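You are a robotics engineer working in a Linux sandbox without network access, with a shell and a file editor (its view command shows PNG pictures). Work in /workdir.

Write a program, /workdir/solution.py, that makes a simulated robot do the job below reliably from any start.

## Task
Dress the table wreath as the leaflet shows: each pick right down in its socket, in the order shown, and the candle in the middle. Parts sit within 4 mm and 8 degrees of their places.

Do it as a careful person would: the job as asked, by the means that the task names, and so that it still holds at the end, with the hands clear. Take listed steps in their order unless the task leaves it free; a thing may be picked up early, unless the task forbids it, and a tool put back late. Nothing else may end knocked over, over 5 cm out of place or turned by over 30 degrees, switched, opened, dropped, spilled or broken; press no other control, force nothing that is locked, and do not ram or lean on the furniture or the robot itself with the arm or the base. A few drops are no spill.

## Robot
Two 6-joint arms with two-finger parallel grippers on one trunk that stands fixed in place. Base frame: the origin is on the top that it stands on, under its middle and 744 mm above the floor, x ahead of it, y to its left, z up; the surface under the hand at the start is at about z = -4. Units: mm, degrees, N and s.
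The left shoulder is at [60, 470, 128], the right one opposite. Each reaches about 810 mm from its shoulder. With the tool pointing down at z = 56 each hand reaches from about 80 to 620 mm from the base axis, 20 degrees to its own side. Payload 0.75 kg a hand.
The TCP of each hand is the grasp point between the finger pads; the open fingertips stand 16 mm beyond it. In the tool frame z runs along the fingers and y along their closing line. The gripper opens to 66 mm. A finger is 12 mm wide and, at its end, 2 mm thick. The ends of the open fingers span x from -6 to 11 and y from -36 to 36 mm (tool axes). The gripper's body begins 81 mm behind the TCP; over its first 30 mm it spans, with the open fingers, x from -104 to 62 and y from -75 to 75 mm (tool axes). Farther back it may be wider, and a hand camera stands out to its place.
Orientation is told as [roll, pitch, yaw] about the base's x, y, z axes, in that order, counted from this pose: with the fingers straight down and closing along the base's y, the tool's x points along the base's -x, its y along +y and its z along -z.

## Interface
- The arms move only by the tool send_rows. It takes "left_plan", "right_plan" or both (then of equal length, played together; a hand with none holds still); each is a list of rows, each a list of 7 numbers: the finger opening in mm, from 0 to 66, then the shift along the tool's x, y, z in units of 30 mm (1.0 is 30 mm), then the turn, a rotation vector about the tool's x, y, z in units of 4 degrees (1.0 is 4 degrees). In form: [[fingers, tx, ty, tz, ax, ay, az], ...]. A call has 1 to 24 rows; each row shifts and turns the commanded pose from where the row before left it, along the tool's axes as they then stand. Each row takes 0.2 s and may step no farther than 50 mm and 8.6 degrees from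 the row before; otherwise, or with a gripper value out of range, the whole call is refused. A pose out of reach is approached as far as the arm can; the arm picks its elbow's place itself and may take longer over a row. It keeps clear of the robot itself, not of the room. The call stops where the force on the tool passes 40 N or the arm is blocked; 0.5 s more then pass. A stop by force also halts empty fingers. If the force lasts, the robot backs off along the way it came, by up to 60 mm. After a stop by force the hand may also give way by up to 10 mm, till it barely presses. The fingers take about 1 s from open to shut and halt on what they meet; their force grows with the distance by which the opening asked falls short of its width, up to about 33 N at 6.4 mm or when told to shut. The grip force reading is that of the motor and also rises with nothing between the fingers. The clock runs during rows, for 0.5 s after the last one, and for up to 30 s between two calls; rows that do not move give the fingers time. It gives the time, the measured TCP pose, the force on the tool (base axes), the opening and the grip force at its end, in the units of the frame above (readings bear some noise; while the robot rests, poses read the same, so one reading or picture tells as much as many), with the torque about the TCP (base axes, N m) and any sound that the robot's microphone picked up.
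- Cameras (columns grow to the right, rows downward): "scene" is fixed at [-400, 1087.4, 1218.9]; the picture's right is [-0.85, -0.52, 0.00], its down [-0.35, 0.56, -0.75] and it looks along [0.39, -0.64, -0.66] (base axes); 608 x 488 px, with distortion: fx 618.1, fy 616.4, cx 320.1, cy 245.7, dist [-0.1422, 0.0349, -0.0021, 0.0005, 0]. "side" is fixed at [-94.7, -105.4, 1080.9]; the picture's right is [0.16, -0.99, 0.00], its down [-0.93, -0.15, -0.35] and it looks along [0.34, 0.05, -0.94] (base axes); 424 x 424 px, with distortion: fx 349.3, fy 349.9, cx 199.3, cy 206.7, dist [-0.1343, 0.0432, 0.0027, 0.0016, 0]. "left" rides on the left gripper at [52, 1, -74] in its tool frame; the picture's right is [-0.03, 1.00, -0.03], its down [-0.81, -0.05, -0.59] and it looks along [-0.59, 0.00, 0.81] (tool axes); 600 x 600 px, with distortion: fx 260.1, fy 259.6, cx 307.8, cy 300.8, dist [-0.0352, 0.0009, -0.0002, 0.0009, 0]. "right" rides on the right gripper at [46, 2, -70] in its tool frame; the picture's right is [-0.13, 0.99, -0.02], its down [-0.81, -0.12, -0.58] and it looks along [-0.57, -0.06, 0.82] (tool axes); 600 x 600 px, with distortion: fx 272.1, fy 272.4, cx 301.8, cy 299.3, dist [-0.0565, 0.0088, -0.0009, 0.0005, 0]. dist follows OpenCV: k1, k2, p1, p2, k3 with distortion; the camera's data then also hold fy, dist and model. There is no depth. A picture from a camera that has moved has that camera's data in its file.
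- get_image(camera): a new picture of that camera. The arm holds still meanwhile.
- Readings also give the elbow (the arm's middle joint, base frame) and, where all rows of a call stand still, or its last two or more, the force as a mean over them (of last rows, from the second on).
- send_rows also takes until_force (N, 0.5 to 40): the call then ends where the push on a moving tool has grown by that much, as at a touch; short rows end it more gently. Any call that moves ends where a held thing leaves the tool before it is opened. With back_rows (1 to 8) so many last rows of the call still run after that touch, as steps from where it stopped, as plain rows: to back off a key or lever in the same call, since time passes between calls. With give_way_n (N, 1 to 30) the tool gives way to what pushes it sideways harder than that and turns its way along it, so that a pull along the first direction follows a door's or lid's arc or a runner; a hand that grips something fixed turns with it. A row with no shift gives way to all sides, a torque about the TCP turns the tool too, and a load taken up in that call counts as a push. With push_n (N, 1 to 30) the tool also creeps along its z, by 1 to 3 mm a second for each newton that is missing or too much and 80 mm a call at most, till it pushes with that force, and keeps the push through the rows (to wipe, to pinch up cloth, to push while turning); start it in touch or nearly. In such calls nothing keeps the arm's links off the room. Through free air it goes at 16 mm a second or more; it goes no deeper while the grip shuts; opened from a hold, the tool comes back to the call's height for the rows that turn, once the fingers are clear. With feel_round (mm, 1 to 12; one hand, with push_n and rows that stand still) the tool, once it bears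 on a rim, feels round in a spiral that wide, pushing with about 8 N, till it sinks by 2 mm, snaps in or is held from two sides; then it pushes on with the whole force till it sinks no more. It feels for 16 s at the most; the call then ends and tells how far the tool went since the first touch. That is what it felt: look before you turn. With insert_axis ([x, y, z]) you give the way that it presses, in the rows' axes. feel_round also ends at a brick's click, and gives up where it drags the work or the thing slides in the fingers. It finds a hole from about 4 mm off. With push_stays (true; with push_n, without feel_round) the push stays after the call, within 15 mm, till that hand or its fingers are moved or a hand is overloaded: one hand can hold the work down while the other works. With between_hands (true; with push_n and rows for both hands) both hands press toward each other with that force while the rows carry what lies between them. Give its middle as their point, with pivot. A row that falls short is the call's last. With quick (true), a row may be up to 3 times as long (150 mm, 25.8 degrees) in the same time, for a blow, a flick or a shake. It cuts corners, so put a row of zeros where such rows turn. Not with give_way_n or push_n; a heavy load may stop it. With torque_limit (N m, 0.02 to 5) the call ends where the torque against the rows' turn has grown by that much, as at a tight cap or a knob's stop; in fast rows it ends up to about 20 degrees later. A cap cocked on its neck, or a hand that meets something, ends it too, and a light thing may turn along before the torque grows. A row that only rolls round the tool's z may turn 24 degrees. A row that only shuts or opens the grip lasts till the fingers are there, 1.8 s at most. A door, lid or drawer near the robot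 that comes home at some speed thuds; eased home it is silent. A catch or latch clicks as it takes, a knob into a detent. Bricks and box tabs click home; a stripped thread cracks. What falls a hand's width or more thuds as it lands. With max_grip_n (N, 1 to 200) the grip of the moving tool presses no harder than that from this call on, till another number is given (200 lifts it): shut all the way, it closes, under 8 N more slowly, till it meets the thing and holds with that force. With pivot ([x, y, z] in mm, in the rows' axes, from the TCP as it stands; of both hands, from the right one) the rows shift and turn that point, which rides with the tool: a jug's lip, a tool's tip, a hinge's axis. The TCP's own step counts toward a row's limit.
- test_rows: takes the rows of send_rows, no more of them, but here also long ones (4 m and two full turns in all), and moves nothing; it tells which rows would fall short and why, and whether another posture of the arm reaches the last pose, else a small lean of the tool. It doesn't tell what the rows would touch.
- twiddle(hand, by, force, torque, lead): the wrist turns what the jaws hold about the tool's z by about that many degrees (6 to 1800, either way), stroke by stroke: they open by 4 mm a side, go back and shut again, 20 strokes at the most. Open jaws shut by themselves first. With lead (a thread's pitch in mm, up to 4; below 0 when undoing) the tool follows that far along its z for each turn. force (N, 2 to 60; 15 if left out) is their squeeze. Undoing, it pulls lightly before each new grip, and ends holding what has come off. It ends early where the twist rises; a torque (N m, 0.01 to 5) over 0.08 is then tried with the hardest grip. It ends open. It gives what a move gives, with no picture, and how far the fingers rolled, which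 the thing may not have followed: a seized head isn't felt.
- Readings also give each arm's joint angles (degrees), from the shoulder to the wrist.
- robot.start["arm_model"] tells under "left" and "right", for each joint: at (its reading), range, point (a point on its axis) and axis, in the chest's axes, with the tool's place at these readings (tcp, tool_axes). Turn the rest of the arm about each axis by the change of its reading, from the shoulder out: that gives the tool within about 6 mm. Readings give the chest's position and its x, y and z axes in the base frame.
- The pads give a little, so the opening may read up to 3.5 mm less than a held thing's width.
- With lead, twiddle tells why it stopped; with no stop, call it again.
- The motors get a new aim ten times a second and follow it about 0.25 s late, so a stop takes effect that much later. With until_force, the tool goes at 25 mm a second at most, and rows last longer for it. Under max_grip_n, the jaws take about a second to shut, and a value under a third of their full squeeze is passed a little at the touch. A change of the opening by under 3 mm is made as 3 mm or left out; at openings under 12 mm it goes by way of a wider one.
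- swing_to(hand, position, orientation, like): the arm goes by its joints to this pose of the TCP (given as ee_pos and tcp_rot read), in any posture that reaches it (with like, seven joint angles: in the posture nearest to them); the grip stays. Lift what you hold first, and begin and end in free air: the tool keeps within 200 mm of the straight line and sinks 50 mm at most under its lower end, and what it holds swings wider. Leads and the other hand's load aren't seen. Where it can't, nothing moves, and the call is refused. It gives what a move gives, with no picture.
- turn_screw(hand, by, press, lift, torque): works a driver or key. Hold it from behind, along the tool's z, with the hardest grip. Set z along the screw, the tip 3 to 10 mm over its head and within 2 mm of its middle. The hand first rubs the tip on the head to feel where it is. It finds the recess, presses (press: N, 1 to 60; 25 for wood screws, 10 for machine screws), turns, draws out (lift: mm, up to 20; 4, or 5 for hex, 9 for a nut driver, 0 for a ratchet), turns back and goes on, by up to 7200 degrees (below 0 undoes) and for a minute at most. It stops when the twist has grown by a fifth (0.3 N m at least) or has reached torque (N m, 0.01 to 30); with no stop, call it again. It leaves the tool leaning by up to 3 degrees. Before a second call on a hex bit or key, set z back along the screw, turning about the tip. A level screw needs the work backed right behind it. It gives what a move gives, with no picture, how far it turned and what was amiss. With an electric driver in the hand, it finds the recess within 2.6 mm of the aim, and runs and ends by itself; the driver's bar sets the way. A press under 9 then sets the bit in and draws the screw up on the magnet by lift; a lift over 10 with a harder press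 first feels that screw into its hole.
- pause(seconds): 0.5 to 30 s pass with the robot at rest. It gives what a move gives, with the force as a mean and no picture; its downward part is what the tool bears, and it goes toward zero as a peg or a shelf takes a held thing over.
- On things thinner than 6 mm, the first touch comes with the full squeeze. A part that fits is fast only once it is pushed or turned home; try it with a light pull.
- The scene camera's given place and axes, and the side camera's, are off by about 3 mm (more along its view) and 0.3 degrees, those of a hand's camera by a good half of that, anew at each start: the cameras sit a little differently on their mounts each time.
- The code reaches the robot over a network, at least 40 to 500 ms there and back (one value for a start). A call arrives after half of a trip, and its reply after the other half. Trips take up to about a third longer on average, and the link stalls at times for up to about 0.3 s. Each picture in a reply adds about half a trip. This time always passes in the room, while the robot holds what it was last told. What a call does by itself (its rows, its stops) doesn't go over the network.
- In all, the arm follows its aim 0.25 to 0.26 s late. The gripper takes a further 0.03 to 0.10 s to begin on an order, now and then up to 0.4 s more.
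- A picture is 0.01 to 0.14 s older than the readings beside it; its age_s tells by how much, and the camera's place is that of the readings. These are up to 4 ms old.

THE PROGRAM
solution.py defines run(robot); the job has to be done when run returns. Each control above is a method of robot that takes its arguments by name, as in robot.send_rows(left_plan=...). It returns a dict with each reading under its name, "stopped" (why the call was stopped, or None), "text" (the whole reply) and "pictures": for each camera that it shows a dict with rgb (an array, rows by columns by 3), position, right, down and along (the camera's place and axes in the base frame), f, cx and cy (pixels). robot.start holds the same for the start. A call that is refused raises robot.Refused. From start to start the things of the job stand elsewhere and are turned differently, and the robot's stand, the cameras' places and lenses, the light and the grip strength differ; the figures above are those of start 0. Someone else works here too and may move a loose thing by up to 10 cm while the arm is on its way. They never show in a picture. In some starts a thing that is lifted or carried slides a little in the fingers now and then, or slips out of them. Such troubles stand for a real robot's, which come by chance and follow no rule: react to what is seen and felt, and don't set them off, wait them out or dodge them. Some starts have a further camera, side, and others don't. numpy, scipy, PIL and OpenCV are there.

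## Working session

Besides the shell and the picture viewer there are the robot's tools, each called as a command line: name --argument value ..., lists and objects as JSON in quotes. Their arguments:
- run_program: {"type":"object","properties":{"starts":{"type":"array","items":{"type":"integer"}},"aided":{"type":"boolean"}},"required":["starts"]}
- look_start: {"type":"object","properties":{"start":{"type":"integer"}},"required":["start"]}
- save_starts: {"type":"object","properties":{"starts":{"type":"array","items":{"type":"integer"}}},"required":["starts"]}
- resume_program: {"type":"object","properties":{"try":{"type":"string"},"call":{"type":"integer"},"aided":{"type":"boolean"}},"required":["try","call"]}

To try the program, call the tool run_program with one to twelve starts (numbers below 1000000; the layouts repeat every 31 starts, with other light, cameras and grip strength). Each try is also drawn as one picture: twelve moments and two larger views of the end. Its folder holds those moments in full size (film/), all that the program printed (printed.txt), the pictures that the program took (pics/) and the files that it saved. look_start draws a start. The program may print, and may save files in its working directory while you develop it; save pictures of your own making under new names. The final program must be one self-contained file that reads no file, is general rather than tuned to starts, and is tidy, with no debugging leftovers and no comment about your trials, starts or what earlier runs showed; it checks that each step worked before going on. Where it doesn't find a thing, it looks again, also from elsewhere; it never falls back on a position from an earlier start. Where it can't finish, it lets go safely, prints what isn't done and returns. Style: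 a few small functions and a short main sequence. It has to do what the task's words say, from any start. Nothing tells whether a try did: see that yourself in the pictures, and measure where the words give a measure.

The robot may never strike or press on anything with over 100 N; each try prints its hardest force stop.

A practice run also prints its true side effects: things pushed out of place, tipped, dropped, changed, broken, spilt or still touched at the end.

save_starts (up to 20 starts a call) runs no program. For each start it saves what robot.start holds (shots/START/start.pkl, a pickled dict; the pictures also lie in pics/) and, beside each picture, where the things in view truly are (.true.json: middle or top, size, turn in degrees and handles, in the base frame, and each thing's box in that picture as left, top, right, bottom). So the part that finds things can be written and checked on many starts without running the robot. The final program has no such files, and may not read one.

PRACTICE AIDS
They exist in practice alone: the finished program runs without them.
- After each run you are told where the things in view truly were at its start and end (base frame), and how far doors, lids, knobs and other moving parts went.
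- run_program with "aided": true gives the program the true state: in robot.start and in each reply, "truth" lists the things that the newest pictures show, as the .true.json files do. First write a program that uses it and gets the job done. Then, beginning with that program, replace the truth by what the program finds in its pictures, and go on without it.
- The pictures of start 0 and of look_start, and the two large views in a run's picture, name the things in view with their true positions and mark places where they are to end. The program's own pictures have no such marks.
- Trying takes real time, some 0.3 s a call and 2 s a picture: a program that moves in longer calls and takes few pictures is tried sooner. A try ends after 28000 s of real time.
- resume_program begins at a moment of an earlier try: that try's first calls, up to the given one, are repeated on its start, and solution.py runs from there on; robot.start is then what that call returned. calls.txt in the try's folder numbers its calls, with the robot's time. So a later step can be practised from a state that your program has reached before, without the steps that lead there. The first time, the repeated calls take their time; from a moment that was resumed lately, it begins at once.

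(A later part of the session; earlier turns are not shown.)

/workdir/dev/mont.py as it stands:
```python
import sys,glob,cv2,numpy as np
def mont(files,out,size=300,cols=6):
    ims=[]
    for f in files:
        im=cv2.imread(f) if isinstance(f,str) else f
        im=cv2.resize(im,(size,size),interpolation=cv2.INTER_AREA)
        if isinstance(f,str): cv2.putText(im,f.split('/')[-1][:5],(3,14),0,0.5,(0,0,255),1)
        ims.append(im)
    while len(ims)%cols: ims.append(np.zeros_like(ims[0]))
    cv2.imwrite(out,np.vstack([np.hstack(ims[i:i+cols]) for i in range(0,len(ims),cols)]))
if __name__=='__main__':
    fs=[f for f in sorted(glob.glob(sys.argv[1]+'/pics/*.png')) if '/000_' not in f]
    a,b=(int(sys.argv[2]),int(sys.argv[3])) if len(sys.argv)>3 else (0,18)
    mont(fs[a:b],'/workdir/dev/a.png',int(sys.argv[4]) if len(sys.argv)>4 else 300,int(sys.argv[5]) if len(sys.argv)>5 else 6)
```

```bash
cd /workdir; cat dev/src/80_skills*; cat dev/h.py; cat dev/d.py; cat dev/recorder.py; cat dev/build.sh
```

```text
# ---------------------------------------------------------------- handling

def look(arm, scene):
    return arm.look().classify(scene.table)


def side_look(arm, scene, part, tool):
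    """A close picture of a part from another side than a tool pose will see it from."""
    heading, lean, back = grid(SPINS, [0, 15, 30], [90, 130, 180]).T
    tools = along_tool(leaning(part.middle, heading, lean), -back[:, None])
    apart = angle_between((tools @ arm.eye())[:, :3, 3] - part.middle, (tool @ arm.eye())[:3, 3] - part.middle)
    cost = Room(scene).cost(arm, [tools, shifted(tools, -20 * UP)])
    travel(arm, arm.joints(tools[np.argmin(cost + abs(apart - 50) / 5 + back / 40)]), scene)
    arm.grip(OPEN)
    return look(arm, scene)


def regrip(arm, scene, part, move):
    """The best tool pose for taking a part as it is now seen, near the one that was planned."""
    planned = move.part.frame @ move.grip
    tools = leaving_poses(part.frame @ pose(turn("z", [-5, 0, 5]), [0, 0, 0]), move.grip).reshape(-1, 4, 4)
    change = np.degrees(Rotation.from_matrix(tools[:, :3, :3] @ planned[:3, :3].T).magnitude())
    cost = Room(scene, move.opening, but=part).taking_cost(arm, tools) + change / 10
    return tools[cost.argmin()] if cost.min() < EASY + 2 * move.cost and change[cost.argmin()] < 35 else None


def take(scene, move):
    """Look closely at a part, grip it and lift it. Returns False if it lies so that the plan won't do."""
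    arm, part, tool = move.arm, move.part, move.part.frame @ move.grip
    views = [side_look(arm, scene, part, along_tool(tool, -60))]
    arm.grip(move.opening)
    travel(arm, arm.joints(along_tool(tool, -60)), scene)
    views.append(look(arm, scene))
    part, plain = recognise(part, views, scene)
    print("    close", part.middle - move.part.middle, part.axis, round(plain, 2), check(part, scene))  #D
    if plain < 0.4:
        raise Trouble(f"the {part.kind.name} is not where it was")
    scene.parts[scene.parts.index(move.part)] = part
    tool = regrip(arm, scene, part, move)
    if tool is None or scene.place_of(part) is not None:
        return False
    arm.run_in(tool, TCP, np.outer([-40, -22, -8, -2], tool[:3, 2]))
    seen, plain = fit(part, [look(arm, scene)], scene, trust=(2, 3))
    print("    at", (seen.middle - part.middle) @ tool[:3, :3], round(plain.mean(), 2))  #D
    arm.step(TCP, tool[:3, 3] + seen.middle - part.middle)
    arm.grip(0, part.kind.squeeze)
    print("    gripped", arm.opening / scene.scale)  #D
    if arm.opening < 20:
        raise Trouble(f"the {part.kind.name} was missed")
    scene.parts.remove(part)
    held = seen.at(np.linalg.inv(arm.tool()) @ seen.frame)
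    arm.held = held.about(held.middle * [1, 0, 1], held.axis)
    arm.glide(50 * UP)
    return True


def measure(view, scene, spread):
    """How the part really sits in the hand, if within so many degrees of how it was, and how plain that is."""
    held = view.arm.held
    part = held.at(view.tool @ held.frame)
    starts = [part]
    if spread:
        part = fit(part, [view], scene, (8, 6, 4, 3), (3, 2))[0]
        axes = unit(part.axis + RANDOM.uniform(-1, 1, (1500, 3)) * np.radians(spread))
        starts += [part.about(part.middle, axis) for axis in likely_axes(part, [view], axes, 1)]
    part, plain = max((fit(start, [view], scene, (4, 3, 2, 1.5, 1.2, 1.2), (1.5, 6)) for start in starts),
                      key=lambda result: (result[1] - 0.25).sum())
    now = part.at(np.linalg.inv(view.tool) @ part.frame)
    print("      held", now.middle, now.foot, "moved", now.foot - held.foot, round(plain.mean(), 2), check(part, scene)); dump(view, part)  #D
    return now, plain.mean()


def has_slid(view, scene, doubt):
    now, plain = measure(view, scene, 0)
    return plain < doubt or length(now.middle - view.arm.held.middle) > 2 or length(now.foot - view.arm.held.foot) > 6


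def inspect(arm, scene, toward):
    """Hold the part with bare table behind its foot, on the way to a posture, and measure it."""
    q = np.clip((arm.q + toward) / 2 + RANDOM.normal(size=(6000, 6)) * [25, 20, 25, 25, 25, 50], *JOINT_RANGE)
    tools = arm.tool(q)
    eye, foot = (tools @ arm.eye())[:, :3, 3], (tools @ arm.held.frame)[:, :3, 3]
    ray = unit(foot - eye)
    behind = foot + ray * (scene.table - foot[:, 2:]) / np.minimum(ray[:, 2:], -0.01)
    good = (cKDTree(scene.bare).query(behind)[0] < CELL) & (abs(foot[:, 2] - scene.table - 110) < 60) & (slack(q) > 3)
    good &= (foot[:, 0] > 110) & (ray[:, 2] < -0.6) & ((tools @ arm.held.frame)[:, 2, 2] > 0.5)
    q, room = q[good], Room(scene)
    sight = room.tree.query(np.linspace(foot[good], behind[good], 10))[0].min(0)
    score = np.minimum(sight, 55) + 3 * np.minimum(room.gaps(arm, q).min(-1), 25)
    score -= length(q - toward) / 8 + length(q - arm.q) / 10 + room.cost(arm, [tools[good]])
    travel(arm, q[score.argmax()], scene)
    held, plain = measure(look(arm, scene), scene, 25)
    if plain < 0.25:
        raise Trouble(f"the {held.kind.name} is not seen in the hand")
    arm.held = held


def leaving_pose(arm, scene, frames):
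    tools = leaving_poses(frames, np.linalg.inv(arm.held.frame)).reshape(-1, 4, 4)
    cost = Room(scene, np.mean(arm.held.openings())).taking_cost(arm, tools)
    if cost.min() >= NEVER:
        raise Trouble(f"the {arm.held.kind.name} sits badly in the hand")
    return tools[cost.argmin()]


def lower(arm, point, goal, depths):
    """Take a point on the hand down past a goal by these steps, until it is held up. Returns the depth reached."""
    for depth in depths:
        short = arm.step(point, goal - depth * UP, free=False)[2]
        if short > 2.5:
            break
    return depth - short


def insert(arm, scene, place):
    """Put the foot of the held part into its socket or the cup. Where it lands on the rim, look and aim again."""
    low = 0
    for attempt, doubt in enumerate(np.linspace(0.3, 0.1, 8)):
        inspect(arm, scene, arm.joints(leaving_pose(arm, scene, release_frames(scene, [place]))))
        goal = release_frames(scene, [place])
        tool, depth = leaving_pose(arm, scene, goal), scene.wreath.mouths[place, 2] - goal[0, 2, 3]
        travel(arm, arm.joints(shifted(tool, (depth + 36) * UP)), scene)
        arm.run_in(tool, arm.held.foot, np.outer(depth + np.array([28, 22, 17]), UP))
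        view = look(arm, scene)
        scene.wreath = follow(scene.wreath, view, 15)
        if has_slid(view, scene, doubt):
            continue
        mouth = scene.wreath.mouths[place]
        mouth = mouth + (mouth - view.eye) * low / (view.eye - mouth)[2] + 0.3 * attempt * level(137.0 * attempt)
        for height in (13, 9.5, 6.5, 4.5, 3.5, 2.5):
            if length(arm.step(arm.held.foot, mouth + height * UP)[:2]) < 0.5 and height < 5:
                break
        reached = lower(arm, arm.held.foot, mouth, np.linspace(0, depth, 7))
        if reached > 8 and not has_slid(look(arm, scene), scene, doubt):
            return
        print("      RETRY", round(reached, 1), "view", unit(mouth - view.eye).round(2).tolist()); dump(look(arm, scene), arm.held.at(arm.tool() @ arm.held.frame), mouth)  #D
        if reached < 5:
            low = np.clip(low + reached - 0.5, -4, 4)
        arm.glide((reached + 30) * UP)
    raise Trouble(f"the {arm.held.kind.name} does not go in")


def let_go(arm, scene, part):
    """Open the hand, draw it back and note where the part has come to rest."""
    arm.grip(np.mean(part.openings()))
    arm.glide(-55 * arm.tool()[:3, 2])
    seen, plain = fit(part, [look(arm, scene)], scene, trust=(2, 6))
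    print("    left", seen.middle - part.middle, seen.axis, round(plain.mean(), 2), check(seen, scene))  #D
    scene.parts.append(seen)
    if plain.mean() < 0.3:
        raise Trouble(f"the {part.kind.name} did not stay where it was put")
    return seen


def lay_down(arm, scene, frames):
    """Leave the held part on the table, in one of these frames."""
    tool = leaving_pose(arm, scene, frames)
    travel(arm, arm.joints(shifted(tool, 45 * UP)), scene)
    arm.run_in(tool, TCP, np.outer([25, 12, 6], UP))
    lower(arm, TCP, tool[:3, 3], [-3, 0])
    let_go(arm, scene, arm.held.at(tool @ arm.held.frame))


def put_in(arm, scene, place):
    insert(arm, scene, place)
    part = let_go(arm, scene, arm.held.at(pose(np.eye(3), scene.wreath.seats[place])))
    if scene.place_of(part) != place:
        raise Trouble(f"the {part.kind.name} is not right down in its place")
"""offline harness"""
import glob,pickle,json,os,sys,time,numpy as np,cv2
np.set_printoptions(precision=2,suppress=True,linewidth=190)
for _f in sorted(glob.glob('/workdir/dev/src/*.py')): exec(compile(open(_f).read(),_f,'exec'))
sys.path.insert(0,'/workdir/dev')
from mont import mont
class Fake:
    def __init__(s,start): s.start=start
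def rgbof(f): return cv2.imread(f)[...,::-1].copy()
def load_run(d):
    d=d if '/' in d else '/workdir/runs/'+d
    L=pickle.load(open(d+'/log.pkl','rb'))
    rob=Fake(L[0][2]);arms={n:Arm(rob,n) for n in('left','right')}
    fs=[f for f in sorted(glob.glob(d+'/pics/*.png'),key=lambda f:int(os.path.basename(f).split('_')[0])) if '/000_' not in f]
    views=[];tr=list(L[0][2].get('truth',[]))
    for (n,kw,o),f in zip([l for l in L if l[0]=='get_image'],fs):
        c=kw['camera'];p=dict(o['pictures'][c],rgb=rgbof(f));v=View(arms[c],p);v.file=f;v.truth=o.get('truth',[]);views.append(v)
        for t in v.truth:
            if not any(t['name']==u['name'] and np.linalg.norm(np.subtract(t['centre'],u['centre']))<5 for u in tr): tr.append(t)
    return list(arms.values()),views,tr
SURVEYS=sorted(os.path.basename(d) for d in glob.glob('/workdir/runs/00[89]_*'))
def load_cal(d):
    arms,views,tr=load_run(d);w,es=pickle.load(open(f'/workdir/runs/{d}/cal.pkl','rb'))
    for a,e in zip(arms,es): a.error=e
    for v in views: v.place();v.classify(Wreath(w).table)
    return arms,views,tr,Wreath(w)
def to_mine(tr,W):
    T=[t for t in tr if 'wreath' in t['name']][0]
    R=turn('z',(W.phase-T['yaw']+15)%30-15)
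    return pose(R,W.middle-R@np.r_[T['centre'][:2],T['foot_top_z'][1]])

PAL=np.float32([(0,120,0),(255,120,0),(0,230,230),(0,140,255),(255,255,255),(0,0,255),(255,0,255),(90,90,90),(120,255,200)])
def paint(v): return np.uint8(v.colour/255.@PAL)
def bgr(v): return np.uint8(v.rgb[...,::-1]).copy()
KN={'pumpkin':PUMPKIN,'gourd':GOURD,'pine':CONE,'heather':HEATHER,'pillar':CANDLE}
HALF={'pu':33,'go':34.5,'pi':41.5,'he':47.5,'ca':40}
def crop(v,p,size=220,span=60,parts=None,img=None,mid=None):
    """virtual pinhole camera looking at the part, with outlines"""
    mid=p.foot+p.axis*HALF[p.kind.name[:2]]*p.scale if mid is None else mid
    z=unit(mid-v.eye);x=unit(np.cross(z,UP+[1e-3,0,0]));y=np.cross(z,x);D=length(mid-v.eye)
    st=np.linspace(-span,span,size);pts=mid+st[None,:,None]*x+st[:,None,None]*y
    im=cv2.remap(bgr(v) if img is None else img,np.float32(v.project(pts)[0]),None,cv2.INTER_CUBIC)
    for q,col in zip([p] if parts is None else parts,[(255,255,0),(0,0,255)]):
        for b in q.kind.bodies:
            r=outline(v,q,b)[0]-v.eye;uv=(np.c_[r@x,r@y]/(r@z)[:,None]*D+span)/(2*span)*(size-1)
            for u in np.round(uv).astype(int):
                if 0<=u.min() and u.max()<size: im[u[1],u[0]]=col
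    return im

def surveys(d):
    """arms, wreath (calibrated), and the list of surveys (lists of lazily built views) of a run"""
    d='/workdir/runs/'+d
    L=pickle.load(open(d+'/log.pkl','rb'));rob=Fake(L[0][2]);arms={n:Arm(rob,n) for n in('left','right')}
    fs=[f for f in sorted(glob.glob(d+'/pics/*.png'),key=lambda f:int(os.path.basename(f).split('_')[0])) if '/000_' not in f]
    P=[];op={}
    for k,(n,kw,o) in enumerate(L):
        if isinstance(o,str): continue
        op={s:o.get(s+'_opening',op.get(s)) for s in arms}
        if n=='get_image': P.append((k,kw['camera'],o,op[kw['camera']]))
    def view(i):
        k,c,o,opening=P[i];arms[c].opening=opening;v=View(arms[c],dict(o['pictures'][c],rgb=rgbof(fs[i])));v.truth=o.get('truth',[]);v.call=k;return v
    S=[i for i in range(len(P)-21) if [p[1] for p in P[i:i+22]]==['left']*11+['right']*11 and P[i+21][0]-P[i][0]<80 and i+21<len(fs)]
    if not os.path.exists(d+'/cal.pkl'):
        vs=[view(i) for i in range(22)];W=calibrate(vs)
        for v in vs: v.place()
        pickle.dump((face_front(W,vs).values,[a.error for a in arms.values()]),open(d+'/cal.pkl','wb'))
    w,es=pickle.load(open(d+'/cal.pkl','rb'))
    for a,e in zip(arms.values(),es): a.error=e
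    W=Wreath(w)
    for i in (0,11): view(i).classify(W.table)
    return list(arms.values()),W,S,lambda i:view(i).classify(W.table)
def truth_of(views):
    tr=[]
    for v in views:
        for t in v.truth:
            if not any(t['name']==u['name'] and np.linalg.norm(np.subtract(t['centre'],u['centre']))<5 for u in tr): tr.append(t)
    return tr
"""dev/d.py RUN pic pic ... : crops of dumps round the foot"""
exec(open('/workdir/dev/h.py').read())
d=sys.argv[1]; args=sys.argv[2:]
opt={a.split('=')[0]:float(a.split('=')[1]) for a in args if '=' in a}; pics=[int(a) for a in args if '=' not in a]
def load_dumps(d):
    arms,views,tr=load_run(d); GL,D=pickle.load(open(f'/workdir/runs/{d}/dbg.pkl','rb'))
    return arms,views,{x[0]:x for x in D}
arms,views,D=load_dumps(d)
ims=[];size=int(opt.get('size',300));span=opt.get('span',25)
for n in pics:
    _,k,s,frame,mouth,err=D[n];v=views[n];v.arm.error=err;v.place();p=Part(KINDS[k],s,frame)
    parts=[p]
    if mouth is not None: parts.append(Part(Kind('m',0,0,0,[Body([(0,4.5 if k!=1 else 24),(0.01,4.5 if k!=1 else 24)],[],0)]),s,pose(np.eye(3),mouth)))
    im=crop(v,p,size,span,parts,mid=p.foot+p.axis*opt.get('up',8))
    cv2.putText(im,str(n),(3,14),0,0.5,(0,0,255),1);ims.append(im)
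mont(ims,'/workdir/dev/a.png',size,int(opt.get('cols',4)))


import pickle as _pickle, time as _time, traceback as _tb, sys as _sys, builtins as _b
np.set_printoptions(precision=1, suppress=True, linewidth=190)
GL, TR, DUMPS, _OUT, _M = [], [], [], [], []
_HALF={'pu':33,'go':34.5,'pi':41.5,'he':47.5,'ca':40}
def print(*a):
    line = ' '.join(str(x) for x in a); _OUT.append(line)
    if sum(l.startswith('REFUSED') for l in _OUT) > 3 and line.startswith('REFUSED'): return
    if line.startswith(('TROUBLE', 'REFUSED', 'END', 'Not', 'Done')): _b.print(line)
def check(part, scene):
    tr = REC.truth
    if not tr: return ''
    if not _M:
        T = [t for t in REC.start['truth'] if 'wreath' in t['name']][0]; W = scene.wreath
        R = turn('z', (W.phase - T['yaw'] + 15) % 30 - 15); _M.append(pose(R, W.middle - R @ np.r_[T['centre'][:2], T['foot_top_z'][1]]))
    mid = part.foot + part.axis * part.scale * _HALF[part.kind.name[:2]]
    c = [(carry(_M[0], np.array([t['centre']]))[0] - mid, t['tilt']) for t in tr if part.kind.name in t['name']]
    if not c: return 'truth: none'
    d, t = min(c, key=lambda x: length(x[0]))
    return f'truth {d} tilt {t} mine {angle_between(part.axis, UP):.0f}'
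def dump(view, part, mouth=None):
    DUMPS.append((REC.pics - 1, KINDS.index(part.kind), part.scale, part.frame, mouth, view.arm.error)); _OUT[-1] += f' pic{REC.pics - 1}'
class _Recorder:
    def __init__(s, robot):
        s._r = robot; s.start = robot.start; s.Refused = robot.Refused; s.log = [('start', {}, s._strip(robot.start))]; s.pics = 0; s.truth = robot.start.get('truth')
    def _strip(s, o):
        o = dict(o); o['pictures'] = {c: {k: v for k, v in p.items() if k != 'rgb'} for c, p in o.get('pictures', {}).items()}; return o
    def __getattr__(s, name):
        def call(**kw):
            try: o = getattr(s._r, name)(**kw)
            except s.Refused as e:
                s.log.append((name, kw, str(e))); raise
            if name == 'get_image': s.pics += 1; s.truth = o.get('truth')
            s.log.append((name, kw, s._strip(o))); return o
        return call
_run = run
def run(robot):
    global REC
    REC = _Recorder(robot); t0 = _time.time()
    try: _run(REC)
    finally:
        _pickle.dump(REC.log, open('log.pkl', 'wb')); _pickle.dump((GL, DUMPS), open('dbg.pkl', 'wb'))
        open('out.txt', 'w').write('\n'.join(_OUT) + f'\nwall {_time.time()-t0:.0f} cpu {_time.process_time():.0f}\n')
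#!/bin/sh
cd /workdir
if [ "$1" = final ]; then cat dev/src/*.py | grep -v '#D$' > solution.py; else cat dev/src/*.py dev/recorder.py > solution.py; fi
python3 -c "import ast;ast.parse(open('/workdir/solution.py').read())" && wc -l solution.py
```

```bash
cd /workdir; cat dev/src/10_* dev/src/20_* dev/src/30_*
```

```text
"""Dress the table wreath as its leaflet shows.

Both arms are first calibrated on the wreath's sockets while they survey the table. Each part is then
found, gripped with the hand leaning so that its camera sees the peg, measured in the hand, set into its
socket with light touches, and checked. Lengths are in mm, angles in degrees, poses are 4 x 4 matrices.
"""
from collections import namedtuple
from contextlib import suppress

import cv2
import numpy as np
from scipy.ndimage import gaussian_filter
from scipy.optimize import least_squares, linear_sum_assignment
from scipy.spatial import cKDTree
from scipy.spatial.transform import Rotation

UP = np.array([0.0, 0.0, 1.0])
RANDOM = np.random.default_rng(0)


class Trouble(Exception):
    """A step did not work."""


# ---------------------------------------------------------------- geometry

def unit(v):
    return v / (np.linalg.norm(v, axis=-1, keepdims=True) + 1e-12)


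def length(v):
    return np.linalg.norm(v, axis=-1)


def angle_between(a, b):
    return np.degrees(np.arccos(np.clip((unit(a) * unit(b)).sum(-1), -1, 1)))


def bearing(v):
    return np.degrees(np.arctan2(v[..., 1], v[..., 0]))


def level(angle):
    """Level unit vectors with these bearings."""
    a = np.radians(angle)
    return np.stack([np.cos(a), np.sin(a), 0 * a], -1)


def grid(*values):
    """All combinations of the values, one to a row."""
    return np.stack(np.meshgrid(*values, indexing="ij"), -1).reshape(-1, len(values)).astype(float)


def patch(middle, reach, step=1.0):
    """A level square of points (rows x columns x 3) round a middle."""
    steps = np.arange(-reach, reach + step / 2, step)
    return middle + grid(steps, steps, [0]).reshape(len(steps), -1, 3)


def turn(axes, *angles):
    """Rotation matrices from Euler angles, which may be arrays."""
    angles = np.stack(np.broadcast_arrays(*angles), -1)
    flat = Rotation.from_euler(axes, angles.reshape(-1, len(axes)), degrees=True)
    return flat.as_matrix().reshape(*angles.shape[:-1], 3, 3)


def pose(axes, place):
    place = np.asarray(place, float)
    out = np.zeros(np.broadcast_shapes(axes.shape[:-2], place.shape[:-1]) + (4, 4))
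    out[..., :3, :3], out[..., :3, 3], out[..., 3, 3] = axes, place, 1
    return out


def shifted(frame, by):
    return pose(frame[..., :3, :3], frame[..., :3, 3] + by)


def carry(frame, points):
    """Points (n x 3) given in a frame, or in each of many frames, in the frame's parent."""
    return points @ np.swapaxes(frame[..., :3, :3], -1, -2) + frame[..., None, :3, 3]


def leaning(place, heading, lean):
    """Tool poses that point down and lean toward a heading, with the hand's camera on the low side."""
    return pose(turn("ZY", heading, 180 - np.asarray(lean, float)), place)


def pointing(axis):
    """Rotation matrices whose z runs along these axes, and whose y is level."""
    return turn("ZY", bearing(axis), angle_between(axis, UP))


def lathe(profile, count=24):
    """Points on a body that is round about z, from pairs of height and radius."""
    return np.concatenate([z * UP + r * level(np.arange(count) * 360 / count) for z, r in profile])
# ---------------------------------------------------------------- arms

UPPER_ARM, FOREARM, HAND, ELBOW_BEND = 305.85, 300.0, 199.7, 11.23
JOINT_RANGE = np.array([[-130, -70, 24, -120, 14, -166], [130, 66, 170, 120, 121, 166]])
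REST = np.array([0.0, -35, 110, 0, 95, 0])
FINGERS_DOWN = np.diag([-1.0, 1, -1])
TCP, OPEN = np.zeros(3), 62.0


def links(q):
    """Elbow, wrist and tool pose, from the shoulder, for joint angles (... x 6)."""
    waist, shoulder, bend, roll, pitch, spin = np.moveaxis(q, -1, 0)
    elbow = UPPER_ARM * turn("ZY", waist, shoulder + ELBOW_BEND)[..., 2]
    forearm = turn("ZY", waist, shoulder + bend)
    wrist = elbow + FOREARM * forearm[..., 2]
    tool = forearm @ turn("ZYZ", roll, pitch, spin)
    return elbow, wrist, pose(tool, wrist + HAND * tool[..., 2])


def inverse(tool):
    """Joint angles, elbow up, for tool poses from the shoulder; too far a pose gives a straight elbow."""
    wrist = tool[..., :3, 3] - HAND * tool[..., :3, 2]
    reach, slope = length(wrist), angle_between(wrist, UP)
    upper, lower = (np.degrees(np.arccos(np.clip((a * a + reach ** 2 - b * b) / (2 * a * reach), -1, 1)))
                    for a, b in ((UPPER_ARM, FOREARM), (FOREARM, UPPER_ARM)))
    hand = np.swapaxes(turn("ZY", bearing(wrist), slope + lower), -1, -2) @ tool[..., :3, :3]
    return np.stack([bearing(wrist), slope - upper - ELBOW_BEND, upper + lower + ELBOW_BEND, bearing(hand[..., 2]),
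                     angle_between(hand[..., 2], UP), bearing(hand[..., 2, :] * [-1, 1, 0])], -1)


def load(q):
    """The arm's own weight as each joint bears it, in rough units."""
    elbow, wrist, tool = links(q)
    fore, hand = wrist - elbow, tool[..., :3, 3] - wrist
    out, axes = level(q[..., 0]), turn("ZYZ", q[..., 0], q[..., 1] + q[..., 2], q[..., 3])
    moment = np.cross(UP, hand)
    return np.stack([0 * out, (elbow + 0.55 * fore + 0.15 * hand) * out, (fore + 0.27 * hand) * out,
                     moment * axes[..., 2], moment * axes[..., 1], 0 * out], -2).sum(-1) / 300


def slack(q):
    """How far the joints are from the nearest end of their range."""
    return np.minimum(q - JOINT_RANGE[0], JOINT_RANGE[1] - q).min(-1)


def camera_pose(picture):
    axes = np.column_stack([picture["right"], picture["down"], picture["along"]])
    return pose(Rotation.from_matrix(axes).as_matrix(), picture["position"])


class Arm:
    """One arm. Joint angles are the motors' readings; poses are true ones, by the calibration in `error`."""
    ERROR_SIZES = np.array([2, 2, 2, 4, 3, 4] + [0.01, 0.5, 0.7, 0.3, 0.3, 0.01] + [4, 4, 2] + [1.5] * 3 + [0.2] * 3)

    def __init__(self, robot, name):
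        self.robot, self.name, self.side = robot, name, 1 if name == "left" else -1
        self.signs = np.array([-self.side, 1, 1, -self.side, 1, -self.side])
        self.shoulder = np.add(robot.start["chest position"], robot.start["arm_model"][name]["point"][1])
        self.error = np.zeros(21)  # joint offsets, sag, the shoulder's shift, the camera's shift and turn
        self.trail = np.zeros((2, 6))  # learnt lag of each joint, going back and going forward
        self.shunned = np.zeros((0, 6))  # postures in which something went wrong
        self.fingers, self.squeeze, self.cast, self.held = OPEN, 200, None, None
        self.mount = np.linalg.inv(self.read(robot.start)) @ camera_pose(robot.start["pictures"][name])
        self.command = self.q

    def read(self, reply):
        """Take in a reply's readings. Returns the tool's pose as it is read."""
        tool = pose(turn("xyz", *reply[self.name + "_tcp_rot"]) @ FINGERS_DOWN, reply[self.name + "_ee_pos"])
        angles = np.delete(reply[self.name + "_joint angles"], 2) * self.signs
        self.q = (inverse(shifted(tool, -self.shoulder)) + angles) / 2
        self.opening = reply[self.name + "_opening"]
        self.force = np.array(reply[self.name + "_contact_force"])  #D
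        return tool

    def order(self, control, command, **arguments):
        """Call a control that moves the arm, leaving these joint angles commanded, and check how it went."""
        try:
            reply = control(**arguments)
        except self.robot.Refused as refusal:
            raise Trouble(f"a move was refused ({refusal})")
        self.read(reply)
        if reply["stopped"] or "out of reach" in reply["text"]:
            self.command = self.q - self.lag(self.q, 0)
            raise Trouble(reply["stopped"] or "the arm fell short")
        self.command = command
        if self.held and self.opening < 8:
            raise Trouble(f"the {self.held.kind.name} has left the hand")

    def true_links(self, q):
        elbow, wrist, tool = links(q + self.error[:6] + self.error[6:12] * load(q))
        shoulder = self.shoulder + self.error[12:15]
        return elbow + shoulder, wrist + shoulder, shifted(tool, shoulder)

    def tool(self, q=None):
        return self.true_links(self.q if q is None else q)[2]

    def eye(self):
        """The camera's pose in the tool frame."""
        return self.mount @ pose(turn("xyz", *self.error[18:]), self.error[15:18])

    def joints(self, tool):
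        q = inverse(shifted(tool, -self.shoulder - self.error[12:15])) - self.error[:6]
        return q - self.error[6:12] * load(q)

    def lag(self, q, way):
        """How far the joints come to rest from their command, by weight and friction, when going this way."""
        weight = load(q)
        friction = [0.17, 0.45, 0.1, 0.17, 0.28, 0.22] + [0, 0.55, 0.33, 0, 0, 0] * abs(weight)
        learnt = self.trail.mean(0) + way * (self.trail[1] - self.trail[0]) / 2
        return [0, 0.25, 0, 0, 0, 0] + [0, 0.8, 0.38, 0.3, 0.3, 0] * weight - way * friction + learnt

    def aim(self, command):
        """Command these joint angles outright, which is exact, whereas rows scatter and drift."""
        tool = shifted(links(command)[2], self.shoulder)
        angles = Rotation.from_matrix(tool[:3, :3] @ FINGERS_DOWN).as_euler("xyz", degrees=True)
        self.order(self.robot.swing_to, command, hand=self.name, position=tool[:3, 3].tolist(),
                   orientation=angles.tolist(), like=np.insert(command * self.signs, 2, 0).tolist())

    def play(self, commands):
        """Send one row for each set of joint angles."""
        for batch in np.array_split(commands, -(-len(commands) // 24)):
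            tools = links(np.vstack([self.command, batch]))[2]
            steps = np.linalg.inv(tools[:-1]) @ tools[1:]
            turns = Rotation.from_matrix(steps[:, :3, :3]).as_rotvec(degrees=True)
            rows = np.column_stack([np.full(len(steps), self.fingers), steps[:, :3, 3] / 30, turns / 4])
            self.order(self.robot.send_rows, batch[-1], max_grip_n=self.squeeze, **{self.name + "_plan": rows.tolist()})

    def sweep(self, *postures):
        """Go through these postures, joint by joint, and come to rest."""
        commands = [self.command]
        for q in postures:
            goal = q - self.lag(q, np.clip(q - commands[-1], -1, 1))
            fine = links(np.linspace(commands[-1], goal, 11))[2]
            steps = np.linalg.inv(fine[:-1]) @ fine[1:]
            spin = np.degrees(Rotation.from_matrix(steps[:, :3, :3]).magnitude())
            count = 2 + int(10 * max(length(steps[:, :3, 3]).max() / 35, spin.max() / 7.5))
            commands += list(np.linspace(commands[-1], goal, count + 1)[1:])
        self.play(commands[1:])
        self.aim(self.command)
        self.trail *= 0.7

    def glide(self, shift):
        """Shift the hand in a straight line."""
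        shares = np.linspace(0, 1, 4 + int(length(shift) / 10))
        path = self.joints(shifted(self.tool(), shares[:, None] * shift))
        self.play(path - self.lag(path, np.clip(4 * np.gradient(path, shares, axis=0), -1, 1)))

    def step(self, point, goal, free=True):
        """Bring a point that rides with the hand to a goal close by. Returns how far off it ends.

        The command is only shifted, since turns are carried out coarsely. A joint stays where it is until the
        command drags it along; in free air, the arm learns by how much each one lags."""
        tool, edges = links(self.command)[2], [self.lag(self.q, way) for way in (1, -1)]
        for _ in range(40):
            command = inverse(tool)
            q = np.clip(self.q, *(command + edges))
            tool = shifted(tool, 0.5 * (goal - carry(self.tool(q), point)[0]))
        before = self.q
        self.aim(command)
        GL.append((self.name, free, before, q, self.q, self.command, self.trail.copy()))  #D
        if free:
            way = np.sign(q + self.q - 2 * before)
            self.trail += np.clip(self.q - q, -0.5, 0.5) * (0.45 + np.outer([-0.2, 0.2], way))
        print("      step", carry(self.tool(), point)[0] - goal, "" if free else self.force)  #D
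        return carry(self.tool(), point)[0] - goal

    def run_in(self, tool, point, offsets):
        """Step through these offsets from a pose, keeping a point that rides with the hand on its course."""
        q, end = self.joints(pose(tool[:3, :3], self.tool()[:3, 3])), self.joints(shifted(tool, offsets[-1]))
        self.aim(q - self.lag(q, np.clip(4 * (end - q), -1, 1)))
        for goal in carry(tool, point) + offsets:
            self.step(point, goal)

    def grip(self, fingers, squeeze=200):
        if fingers != self.fingers:
            self.fingers, self.squeeze, self.held = fingers, squeeze, None
            self.play([self.command] * 3)

    def look(self):
        return View(self, self.robot.get_image(camera=self.name)["pictures"][self.name])


# ---------------------------------------------------------------- pictures

# Mean and spread of log(red / green), log(blue / green) and log(red), all taken against the table's colour.
TABLE, WOOD, STRAW, ORANGE, WHITE, BROWN, PURPLE, GREY, YELLOW = range(9)
COLOURS = np.float32([(0.0, 0.02, -0.1, 0.05, 0.06, 0.35), (0.25, 0.03, -0.03, 0.06, 0.06, 0.22),
                      (0.24, -0.13, 0.3, 0.07, 0.06, 0.28), (0.6, -0.9, 0.35, 0.13, 0.18, 0.35),
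                      (0.115, 0.16, 0.4, 0.035, 0.045, 0.3), (0.3, 0.06, -0.95, 0.09, 0.08, 0.27),
                      (0.63, 0.56, -0.55, 0.15, 0.11, 0.4), (0.09, 0.23, -0.8, 0.05, 0.07, 0.4),
                      (0.22, -0.45, 0.45, 0.07, 0.18, 0.3)])
# Sections of a finger: tool z, thickness, least and greatest tool x.
FINGER = np.array([(-75, 27, -33, 25), (-45, 27, -33, 25), (-20, 18, -22, 17), (0, 9, -13, 12), (16, 2, -6, 8)])


class View:
    """A picture from a hand's camera, with the joint readings at which it was taken."""

    def __init__(self, arm, picture):
        self.arm, self.rgb = arm, np.float32(picture["rgb"])
        self.q = inverse(shifted(camera_pose(picture) @ np.linalg.inv(arm.mount), -arm.shoulder))
        self.focal, self.centre = np.array([picture["f"], picture["fy"]]), np.array([picture["cx"], picture["cy"]])
        self.lens = np.array(picture["dist"], float)
        self.tint = self.rgb - 0.65 * self.rgb.mean(-1, keepdims=True)  # shading counts less than colour
        self.place()
        self.clear = np.ones(self.rgb.shape[:2], np.float32)
        finger = np.array([(x, arm.opening / 2 + y, z) for z, thick, *xs in FINGER for x in xs for y in (0, thick + 2)])
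        for side in (1, -1):
            pixels = self.project(carry(self.tool, finger * [1.1, side, 1.05]))[0]
            cv2.fillConvexPoly(self.clear, cv2.convexHull(np.int32(np.clip(pixels, -9999, 9999))), 0)

    def place(self):
        """Work out where the picture was taken from, by the arm's present calibration."""
        self.tool = self.arm.tool(self.q)
        camera = self.tool @ self.arm.eye()
        self.axes, self.eye = camera[:3, :3], camera[:3, 3]

    def distort(self, xy):
        k1, k2, p1, p2, k3 = self.lens
        r2 = np.minimum((xy * xy).sum(-1, keepdims=True), 5)
        return xy * (1 + r2 * (k1 + r2 * (k2 + r2 * k3)) + 2 * xy @ [[p2], [p1]]) + r2 * [p2, p1]

    def project(self, points):
        """Pixels of points in the base frame, and the pixels that a millimetre spans there."""
        local = (points - self.eye) @ self.axes
        depth = np.maximum(local[..., 2:], 1)
        return self.distort(local[..., :2] / depth) * self.focal + self.centre, self.focal[0] / depth[..., 0]

    def sample(self, image, points):
        """What an image the size of this picture holds at a table (rows x columns x 3) of points."""
        return cv2.remap(image, np.float32(self.project(points)[0]), None, cv2.INTER_LINEAR)

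    def classify(self, table):
        """Share each pixel out among the colours. The table, at this height, gives the camera's colour cast."""
        logs = np.log(cv2.GaussianBlur(self.rgb, (0, 0), 1.0) + 4)
        ground = patch(np.array([300, 0, table]), 500, 8)[28:88]
        seen = self.sample(logs, ground)[self.sample(self.clear, ground) > 0.999]
        green = seen @ [-0.5, 1, -0.5]
        if self.arm.cast is None:
            self.arm.cast = np.median(seen[green > 0.6 * np.percentile(green, 90)], axis=0)
        seen = seen[((seen - self.arm.cast) @ [[0.5, 1], [-1, -1], [0.5, 0]] < [0.05, 0.1]).all(-1)]
        logs -= np.median(np.vstack([seen, np.tile(self.arm.cast, (100, 1))]), axis=0)
        features = logs @ np.float32([[1, 0, 1], [-1, -1, 0], [0, 1, 0]])
        features[..., 1] = np.maximum(features[..., 1], -0.9)
        odds = np.dstack([(1 + np.square((features - mean) / spread).sum(-1) / 8) ** -5.5
                          for mean, spread in COLOURS.reshape(-1, 2, 3)])
        self.colour = np.uint8(255 * odds * (self.clear / (odds.sum(-1) + 1e-4))[..., None])
        return self


def contrast(a, b):
    """How clearly two tints differ, from 0 to 1."""
    return np.minimum(8 * length(a - b) / (length(a + b) + 20), 1)


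def vote(views, points):
    """The share of each colour in what the views show at a table of points."""
    total = 0
    for view in views:
        nearness = np.minimum(350 / length(points - view.eye), 1) ** 3
        total = total + view.sample(view.colour, points) * np.float32(nearness[..., None])
    return total / (total.sum(-1, keepdims=True) + 100)
```

```bash
cd /workdir; cat dev/src/50_* dev/src/60_* 
```

```text
# ---------------------------------------------------------------- the parts

# A body has a profile (heights over the part's foot, with radii), colours, and edges that are ragged by so much.
Body = namedtuple("Body", "profile colours ragged")
Kind = namedtuple("Kind", "name middle squeeze lying bodies")
PALE = [STRAW, YELLOW, WOOD]
PEG = Body([(0, 2.4), (1, 3), (34, 3)], PALE + [BROWN], 0.25)
PUMPKIN = Kind("pumpkin", 45, 14, 63, [
    Body([(33.2, 8), (35.2, 16), (39.8, 21), (45.2, 22.2), (50.6, 20.9), (55.6, 16), (57.6, 8)], [ORANGE], 0.6), PEG,
    Body([(56, 3.3), (66, 1.6)], [BROWN, ORANGE, WOOD], 0.6)])
GOURD = Kind("gourd", 46, 10, 65, [
    Body([(34, 8), (36.2, 15), (40.5, 20), (46, 21.3), (51.5, 20), (56.5, 15), (58.5, 8)], [WHITE], 0.6), PEG,
    Body([(57, 3.3), (69.5, 1.8)], PALE + [BROWN, TABLE], 0.6)])
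CONE = Kind("pine cone", 56, 16, 76, [
    Body([(35, 7), (41, 15), (49, 18.7), (57, 19.3), (65, 17.5), (75, 12), (84.5, 3)], [BROWN], 1.2),
    PEG._replace(colours=PALE)])
HEATHER = Kind("heather", 77, 14, 80, [
    Body([(58, 8), (69, 12.2), (77, 14.6), (84, 16), (90, 12), (97, 4)], [PURPLE], 1.8),
    Body([(34.5, 7), (54, 7)], PALE, 0.6), PEG])
CANDLE = Kind("candle", 40, 16, 0, [Body([(0, 22), (80, 22)], [STRAW, YELLOW], 0.3)])

# The leaflet: the order of the work, and what goes in each socket and in the cup.
KINDS = [PUMPKIN, CANDLE, GOURD, CONE, HEATHER]
PATTERN = [PUMPKIN, CONE, GOURD, HEATHER] * 3 + [CANDLE]


class Part:
    """A pick or the candle. Its frame has the origin at its foot and z along it."""

    def __init__(self, kind, scale, frame):
        self.kind, self.scale, self.frame = kind, scale, frame
        self.foot, self.axis = frame[:3, 3], frame[:3, 2]
        self.middle = self.foot + kind.middle * scale * self.axis

    def at(self, frame):
        return Part(self.kind, self.scale, frame)

    def about(self, middle, axis):
        return self.at(pose(pointing(axis), middle - self.kind.middle * self.scale * unit(axis)))

    def openings(self):
        """How far to open the fingers for this part: where there is room, and where there is little."""
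        head = self.kind.bodies[0]
        return OPEN, min(OPEN, 8 + 2 * self.scale * (max(radius for _, radius in head.profile) + head.ragged))

    def cloud(self, count=24):
        """Points all over the part."""
        rings = [(z, np.interp(z, *np.transpose(body.profile)) + 2 * body.ragged) for body in self.kind.bodies
                 for z in np.linspace(body.profile[0][0], body.profile[-1][0], count // 2)]
        return carry(self.frame, self.scale * lathe(rings, count))


def outline(view, part, body):
    """Points, about 2 mm apart, round a body's outline in a view, and the outward directions there."""
    points = carry(part.frame, part.scale * lathe(body.profile))
    local = (points - view.eye) @ pointing(part.middle - view.eye)
    hull = cv2.convexHull(np.float32(local[:, :2] / local[:, 2:]), returnPoints=False)[:, 0]
    hull = np.r_[hull, hull[0]]
    along = np.r_[0, length(np.diff(unit(local[hull]), axis=0)).cumsum()] * local[:, 2].mean()
    steps = np.linspace(0, along[-1], 8 + int(along[-1] / 2), endpoint=False)
    rim = np.column_stack([np.interp(steps, along, column) for column in points[hull].T])
    return rim, unit(np.cross(np.roll(rim, -1, 0) - np.roll(rim, 1, 0), rim - view.eye))


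def edges(view, body, rim, out, reach):
    """How far outside an outline the picture has the body's edge, and how plain that edge is (0 to 1)."""
    points = rim[:, None] + np.linspace(-1.5, 1.5, 19)[:, None] * reach * out[:, None]
    tint, own = view.sample(view.tint, points), view.sample(view.colour, points)[..., body.colours].sum(-1) / 255
    inner, outer = tint[:, :4].mean(1, keepdims=True), tint[:, -4:].mean(1, keepdims=True)
    inside = np.clip(((tint - outer) * (inner - outer)).sum(-1) / (length(inner - outer) ** 2 + 1e-6), 0, 1)
    plain = own[:, :4].mean(1) * (1 - 0.3 * own[:, -4:].mean(1)) * contrast(inner, outer)[:, 0]
    return (inside - 0.5).sum(1) * reach / 6, plain


def evidence(view, part, scene, reach):
    """For each body's points in sight: the points, outward directions, gaps to the edge, plainness and precision."""
    blur, outlines = length(part.middle - view.eye) / 400, []
    for body in part.kind.bodies:
        rim, out = outline(view, part, body)
        near = min(max(reach, 3 * blur, 2.5 * body.ragged), 0.9 * max(r for _, r in body.profile))
        seen = (view.sample(view.clear, (rim + 1.5 * near * out)[None])[0] > 0.9) & (rim[:, 2] > scene.surface(rim) - 2)
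        for other, outward in outlines:
            from_head = abs((rim - part.middle) @ part.axis)
            seen &= from_head > from_head.min() + 2
            if length(other.mean(0) - view.eye) < length(rim.mean(0) - view.eye):
                seen &= ((rim[:, None] - other) * outward).sum(-1).max(1) > 1.5
        outlines.append((rim, out))
        gap, plain = edges(view, body, rim, out, near)
        plain /= 1 + (2 * gap / near) ** 2
        yield rim[seen], out[seen], gap[seen], plain[seen], np.hypot(body.ragged, blur)


def fit(part, views, scene, reaches=(6, 5, 4, 3, 2, 2), trust=(30, 40)):
    """Settle a part on its outline in the views, held near where it was by trust (mm, degrees).

    Returns the part and the plainness of each point of its outlines."""
    first = part
    for reach in reaches:
        rows = [np.column_stack([np.eye(6), np.r_[first.middle - part.middle, np.cross(part.axis, first.axis)]])
                / np.repeat([trust[0], np.radians(trust[1])], 3)[:, None]]
        found = [found for view in views for found in evidence(view, part, scene, reach)]
        for rim, out, gap, plain, precision in found:
            rows.append(np.column_stack([out, np.cross(rim - part.middle, out), gap]) * plain[:, None] / precision / 2)
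        rows = np.vstack(rows)
        step = np.linalg.lstsq(rows[:, :6], rows[:, 6], rcond=None)[0]
        part = part.about(part.middle + step[:3], part.axis + np.cross(step[3:], part.axis))
    return part, np.concatenate([[0]] + [plain for *_, plain, _ in found])


def likely_axes(part, views, axes, count):
    """Those of the axes, well apart, along which the views show a peg or stem from the part's middle."""
    frames = pose(pointing(axes), part.middle - part.kind.middle * part.scale * axes)
    head, *shafts = part.kind.bodies
    score = 3 * vote(views, carry(frames, part.scale * lathe(head.profile, 8)))[..., head.colours].sum(-1).mean(-1)
    for body in shafts:
        (low, _), *_, (high, radius) = np.multiply(body.profile, part.scale)
        line = carry(frames, np.arange(low + 2, high, 3)[:, None] * UP)
        for view in views:
            aside = unit(np.cross(axes[:, None], line - view.eye)) * (radius + 3)
            left, middle, right = (view.sample(view.tint, line + side * aside) for side in (-1, 0, 1))
            own = view.sample(view.colour, line)[..., body.colours].sum(-1) / 255
            score += (own * np.minimum(contrast(middle, left), contrast(middle, right))).sum(-1) / 10 / len(views)
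    for _ in range(count):
        yield axes[score.argmax()]
        score[angle_between(axes, axes[score.argmax()]) < 20] = -1


def likelihood(part, scene):
    """A weight for a pose: upright is usual, and a part neither floats nor reaches into the table."""
    cloud = part.cloud()
    if (cloud[:, 2] - scene.surface(cloud)).min() > 6 or cloud[:, 2].min() < scene.table - 10:
        return 0.5
    return np.interp(angle_between(part.axis, UP), [15, 30, 120, 150], [1.35, 1, 1, 0.7])


def recognise(part, views, scene):
    """The pose of a part of which only the rough middle is known, and how well the views bear it out."""
    views = [view for view in views if view.sample(view.clear, patch(part.middle, 15, 15)).min() > 0.9]
    views = sorted(views, key=lambda view: length(view.eye - part.middle))[:5]
    if len(views) < 2:
        return part, 0
    standing = part.at(pose(np.eye(3), np.r_[part.middle[:2], scene.surface(part.middle)]))
    results = [fit(part, views, scene), fit(standing, views, scene)]
    axes = unit(RANDOM.normal(size=(3000, 3)))
    axes = axes[axes[:, 2] > -0.1] if part.kind is CANDLE else axes
    for middle in (part.middle, results[0][0].middle):
        for axis in likely_axes(part.about(middle, UP), views, axes, 2):
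            results.append(fit(part.about(middle, axis), views, scene))
    part, plain = max(results, key=lambda result: (result[1] - 0.25).sum() * likelihood(result[0], scene))
    return part, plain.mean()


# ---------------------------------------------------------------- the scene

CELL = 5
HOLDER = np.array([206, 136, 27])
WREATH_PROFILE = [(27, CUP_TOP), (28, BOARD), (84, BOARD), (86, 38), (98, SOCKET_TOP), (122, SOCKET_TOP), (134, 38),
                  (136, BOARD), (BOARD_RADIUS, BOARD), (BOARD_RADIUS + 1, 0)]
# Where the left hand looks from (x, y, z, heading, lean); the right hand mirrors it.
SURVEY = np.array([(300, 370, 330, -90, 0), (420, 380, 280, -40, 0), (380, 260, 310, 0, 8), (320, 280, 300, 70, 0),
                   (170, 220, 330, 10, 0), (250, 80, 220, -20, 18), (300, 50, 230, -65, 0), (370, 90, 220, -135, 18),
                   (290, 160, 300, -90, 0), (140, 210, 290, -175, 0), (30, 220, 290, -80, 0)])


def best_boxes(score, ground, size, bearings, count):
    """Frames of the boxes of this size that hold the most score, with the least round them."""
    cells = patch(0, CELL * (max(size) // 8 + 4), CELL)
    fits = []
    for angle in bearings:
        beyond = (abs(cells @ turn("z", angle))[..., :2] - np.divide(size, 2)).max(-1)
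        box, rim = beyond < 0, abs(beyond - 8) < 8
        fits.append(cv2.filter2D(score, -1, box / box.sum() - 0.6 * rim / rim.sum(), borderType=cv2.BORDER_CONSTANT))
    fits, frames = np.array(fits), []
    for _ in range(count):
        k, i, j = np.unravel_index(fits.argmax(), fits.shape)
        frames.append(pose(turn("z", bearings[k]), ground[i, j]))
        fits[:, length(ground - ground[i, j]) < max(size)] = -1
    return frames


class Scene:
    """What stands where on the table."""

    def __init__(self, wreath, views, last_seen=()):
        self.wreath, self.scale, self.table = wreath, wreath.scale, wreath.table
        ground = patch(np.array([320, 0, self.table]), 640, CELL)[36:-36]
        low, high = vote(views, ground), vote(views, ground + HOLDER[2] * self.scale * UP)
        green = np.uint8(gaussian_filter(low[..., TABLE], 2) > 0.6)
        top = cv2.fillConvexPoly(green, cv2.convexHull(cv2.findNonZero(green)), 1)
        away = length((ground - wreath.middle)[..., :2]) > 150 * self.scale
        paper = (low[..., WHITE] + 0.7 * low[..., PALE].sum(-1) - low[..., TABLE]) * top
        paper[ground[..., 0] < wreath.middle[0] + 50] = -1
        leaflet, = best_boxes(paper * away, ground, (70, 420), np.arange(-30, 31, 2), 1)
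        wall = ground[(cv2.dilate(top, None) > top) & (ground[..., 0] > leaflet[0, 3])]
        tent = leaflet_points(leaflet, views)
        self.fixtures = np.vstack([tent, robot_points({view.arm for view in views})]
                                  + [wall[::3] + z * UP for z in range(0, 600, 20)])
        top = (cv2.erode(top, np.ones((7, 7))) > 0) & (cKDTree(tent[:, :2]).query(ground[..., :2])[0] > 14)
        wood = (1 - high[..., TABLE] - high[..., GREY] + high[..., WOOD]) * top * away
        self.holders = best_boxes(wood, ground, HOLDER[:2] * self.scale, np.arange(0, 180, 3), 2)
        self.parts = search(views, self, ground, top, last_seen)
        self.bare = ground[cv2.erode(np.uint8(gaussian_filter(low[..., TABLE], 1) > 0.6), np.ones((11, 11))) > 0]

    def surface(self, points):
        """The height of the table, holder or wreath under these points."""
        radius = length((points - self.wreath.middle)[..., :2]) / self.scale
        height = np.interp(radius, *np.transpose(WREATH_PROFILE))
        for holder in self.holders:
            inside = (abs((points - holder[:3, 3]) @ holder[:3, :2]) < HOLDER[:2] * self.scale / 2 + 2).all(-1)
            height = np.where(inside, HOLDER[2], height)
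        return self.table + height * self.scale

    def obstacles(self, but=None):
        """A search tree of points on everything that stands on the table, but for one part."""
        ground = patch(self.wreath.middle * [1, 1, 0], 560, 4).reshape(-1, 3)
        ground[:, 2] = self.surface(ground)
        return cKDTree(np.vstack([ground[ground[:, 2] > self.table + 1], self.fixtures]
                                 + [part.cloud() for part in self.parts if part is not but]))

    def place_of(self, part):
        """The number of the place in which a part sits as the leaflet shows, or None."""
        gaps = length(self.wreath.seats + part.kind.middle * self.scale * UP - part.middle)
        number = gaps.argmin()
        sunk = abs(part.foot[2] - self.wreath.seats[number, 2]) < 4.5
        return number if PATTERN[number] is part.kind and gaps[number] < 14 and sunk and part.axis[2] > 0.94 else None

    def empty(self, kind):
        taken = [self.place_of(part) for part in self.parts]
        return [number for number, wanted in enumerate(PATTERN) if wanted is kind and number not in taken]

    def missing(self):
        """The kinds that still have empty places, in the leaflet's order."""
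        return [kind for kind in KINDS if self.empty(kind)]

    def loose(self, kind):
        return [part for part in self.parts if part.kind is kind and self.place_of(part) is None]


def leaflet_points(frame, views):
    """Points on the leaflet, a paper tent whose front foot runs along the near side of a box's frame."""
    across = np.arange(-260, 261, 2)
    beyond = across[vote(views, carry(frame, grid([-32], across, [15]))[None])[0, :, TABLE] > 0.6]
    right, left = beyond[beyond < -160].max(initial=-260), beyond[beyond > 160].min(initial=260)
    half = 0.235 * (left - right)
    tent = grid(np.linspace(-half, half, 81), np.linspace(right - 4, left + 4, 50), [0])
    return carry(frame, tent + [half - 39, 0, 0] + 2.8 * (half - abs(tent[:, :1])) * UP)


def robot_points(arms):
    """Points on the robot's mast and the arms' bases."""
    mast = lathe([(z, np.interp(z, [35, 40, 200, 300], [54, 40, 40, 70])) for z in range(0, 700, 10)])
    base = np.vstack([lathe([(z, 66) for z in range(10, 170, 10)]),
                      grid(np.arange(-190, 103, 4), np.arange(-100, 101, 4), [10])])
    return np.vstack([mast] + [base + arm.shoulder * [1, 1, 0] for arm in arms])


def search(views, scene, ground, allowed, last_seen):
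    """The parts that the views show: where they were last seen, or anywhere over the allowed ground."""
    places = ground + np.arange(12, 112, CELL)[:, None, None, None] * UP
    shares = np.array([vote(views, layer) for layer in places])
    heights, parts = places[..., 2] - scene.surface(ground), []
    for kind in KINDS:
        share = shares[..., kind.bodies[0].colours]
        share = share.sum(-1) ** 3 + share[..., -1] ** 3
        width = 2.4 if kind is CANDLE else 1.6
        score = gaussian_filter(share, width) - gaussian_filter(share, (width, 5, 5))
        score *= allowed & (heights > 8) & (heights < kind.middle * scene.scale + 15)
        guesses, found = [part.middle for part in last_seen if part.kind is kind], []
        if kind is CANDLE:
            guesses.append(scene.wreath.seats[CUP] + kind.middle * scene.scale * UP)
        while len(found) < 14 and sum(plain > 0.55 for _, plain in found) < PATTERN.count(kind):
            place = guesses.pop() if guesses else places[np.unravel_index(score.argmax(), score.shape)]
            part, plain = recognise(Part(kind, scene.scale, np.eye(4)).about(place, UP), views, scene)
            score[length((places - place) * [1, 1, 0.6]) < 32] = 0
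            twin = any(length(part.middle - other.middle) < 28 and known > plain - 0.1 for other, known in found)
            found.append((part, 0 if twin else plain))
        found.sort(key=lambda result: -result[1])
        print("  found", kind.name, [(p.middle.round().tolist(), int(angle_between(p.axis, UP)), round(float(b), 2)) for p, b in found if b > 0.28])  #D
        parts += [part for part, plain in found[:PATTERN.count(kind)] if plain > 0.33]
    return parts


def survey(arms, before):
    """Look the table over with both hands. With no scene from before, calibrate them too."""
    views = []
    for arm in arms:
        arm.grip(OPEN)
        jitter = RANDOM.uniform(-1, 1, SURVEY.shape) * [15, 15, 0, 10, 0]
        for x, y, z, heading, lean in (SURVEY + jitter) * [1, arm.side, 1, arm.side, 1]:
            arm.sweep(np.clip(arm.joints(leaning((x, y, z), heading, lean)), *JOINT_RANGE))
            views.append(arm.look())
        arm.sweep(REST)
    wreath = before.wreath if before else calibrate(views)
    for view in views:
        view.place()
        view.classify(wreath.table)
    return Scene(refind(wreath, views), views, before.parts) if before else Scene(face_front(wreath, views), views)
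```

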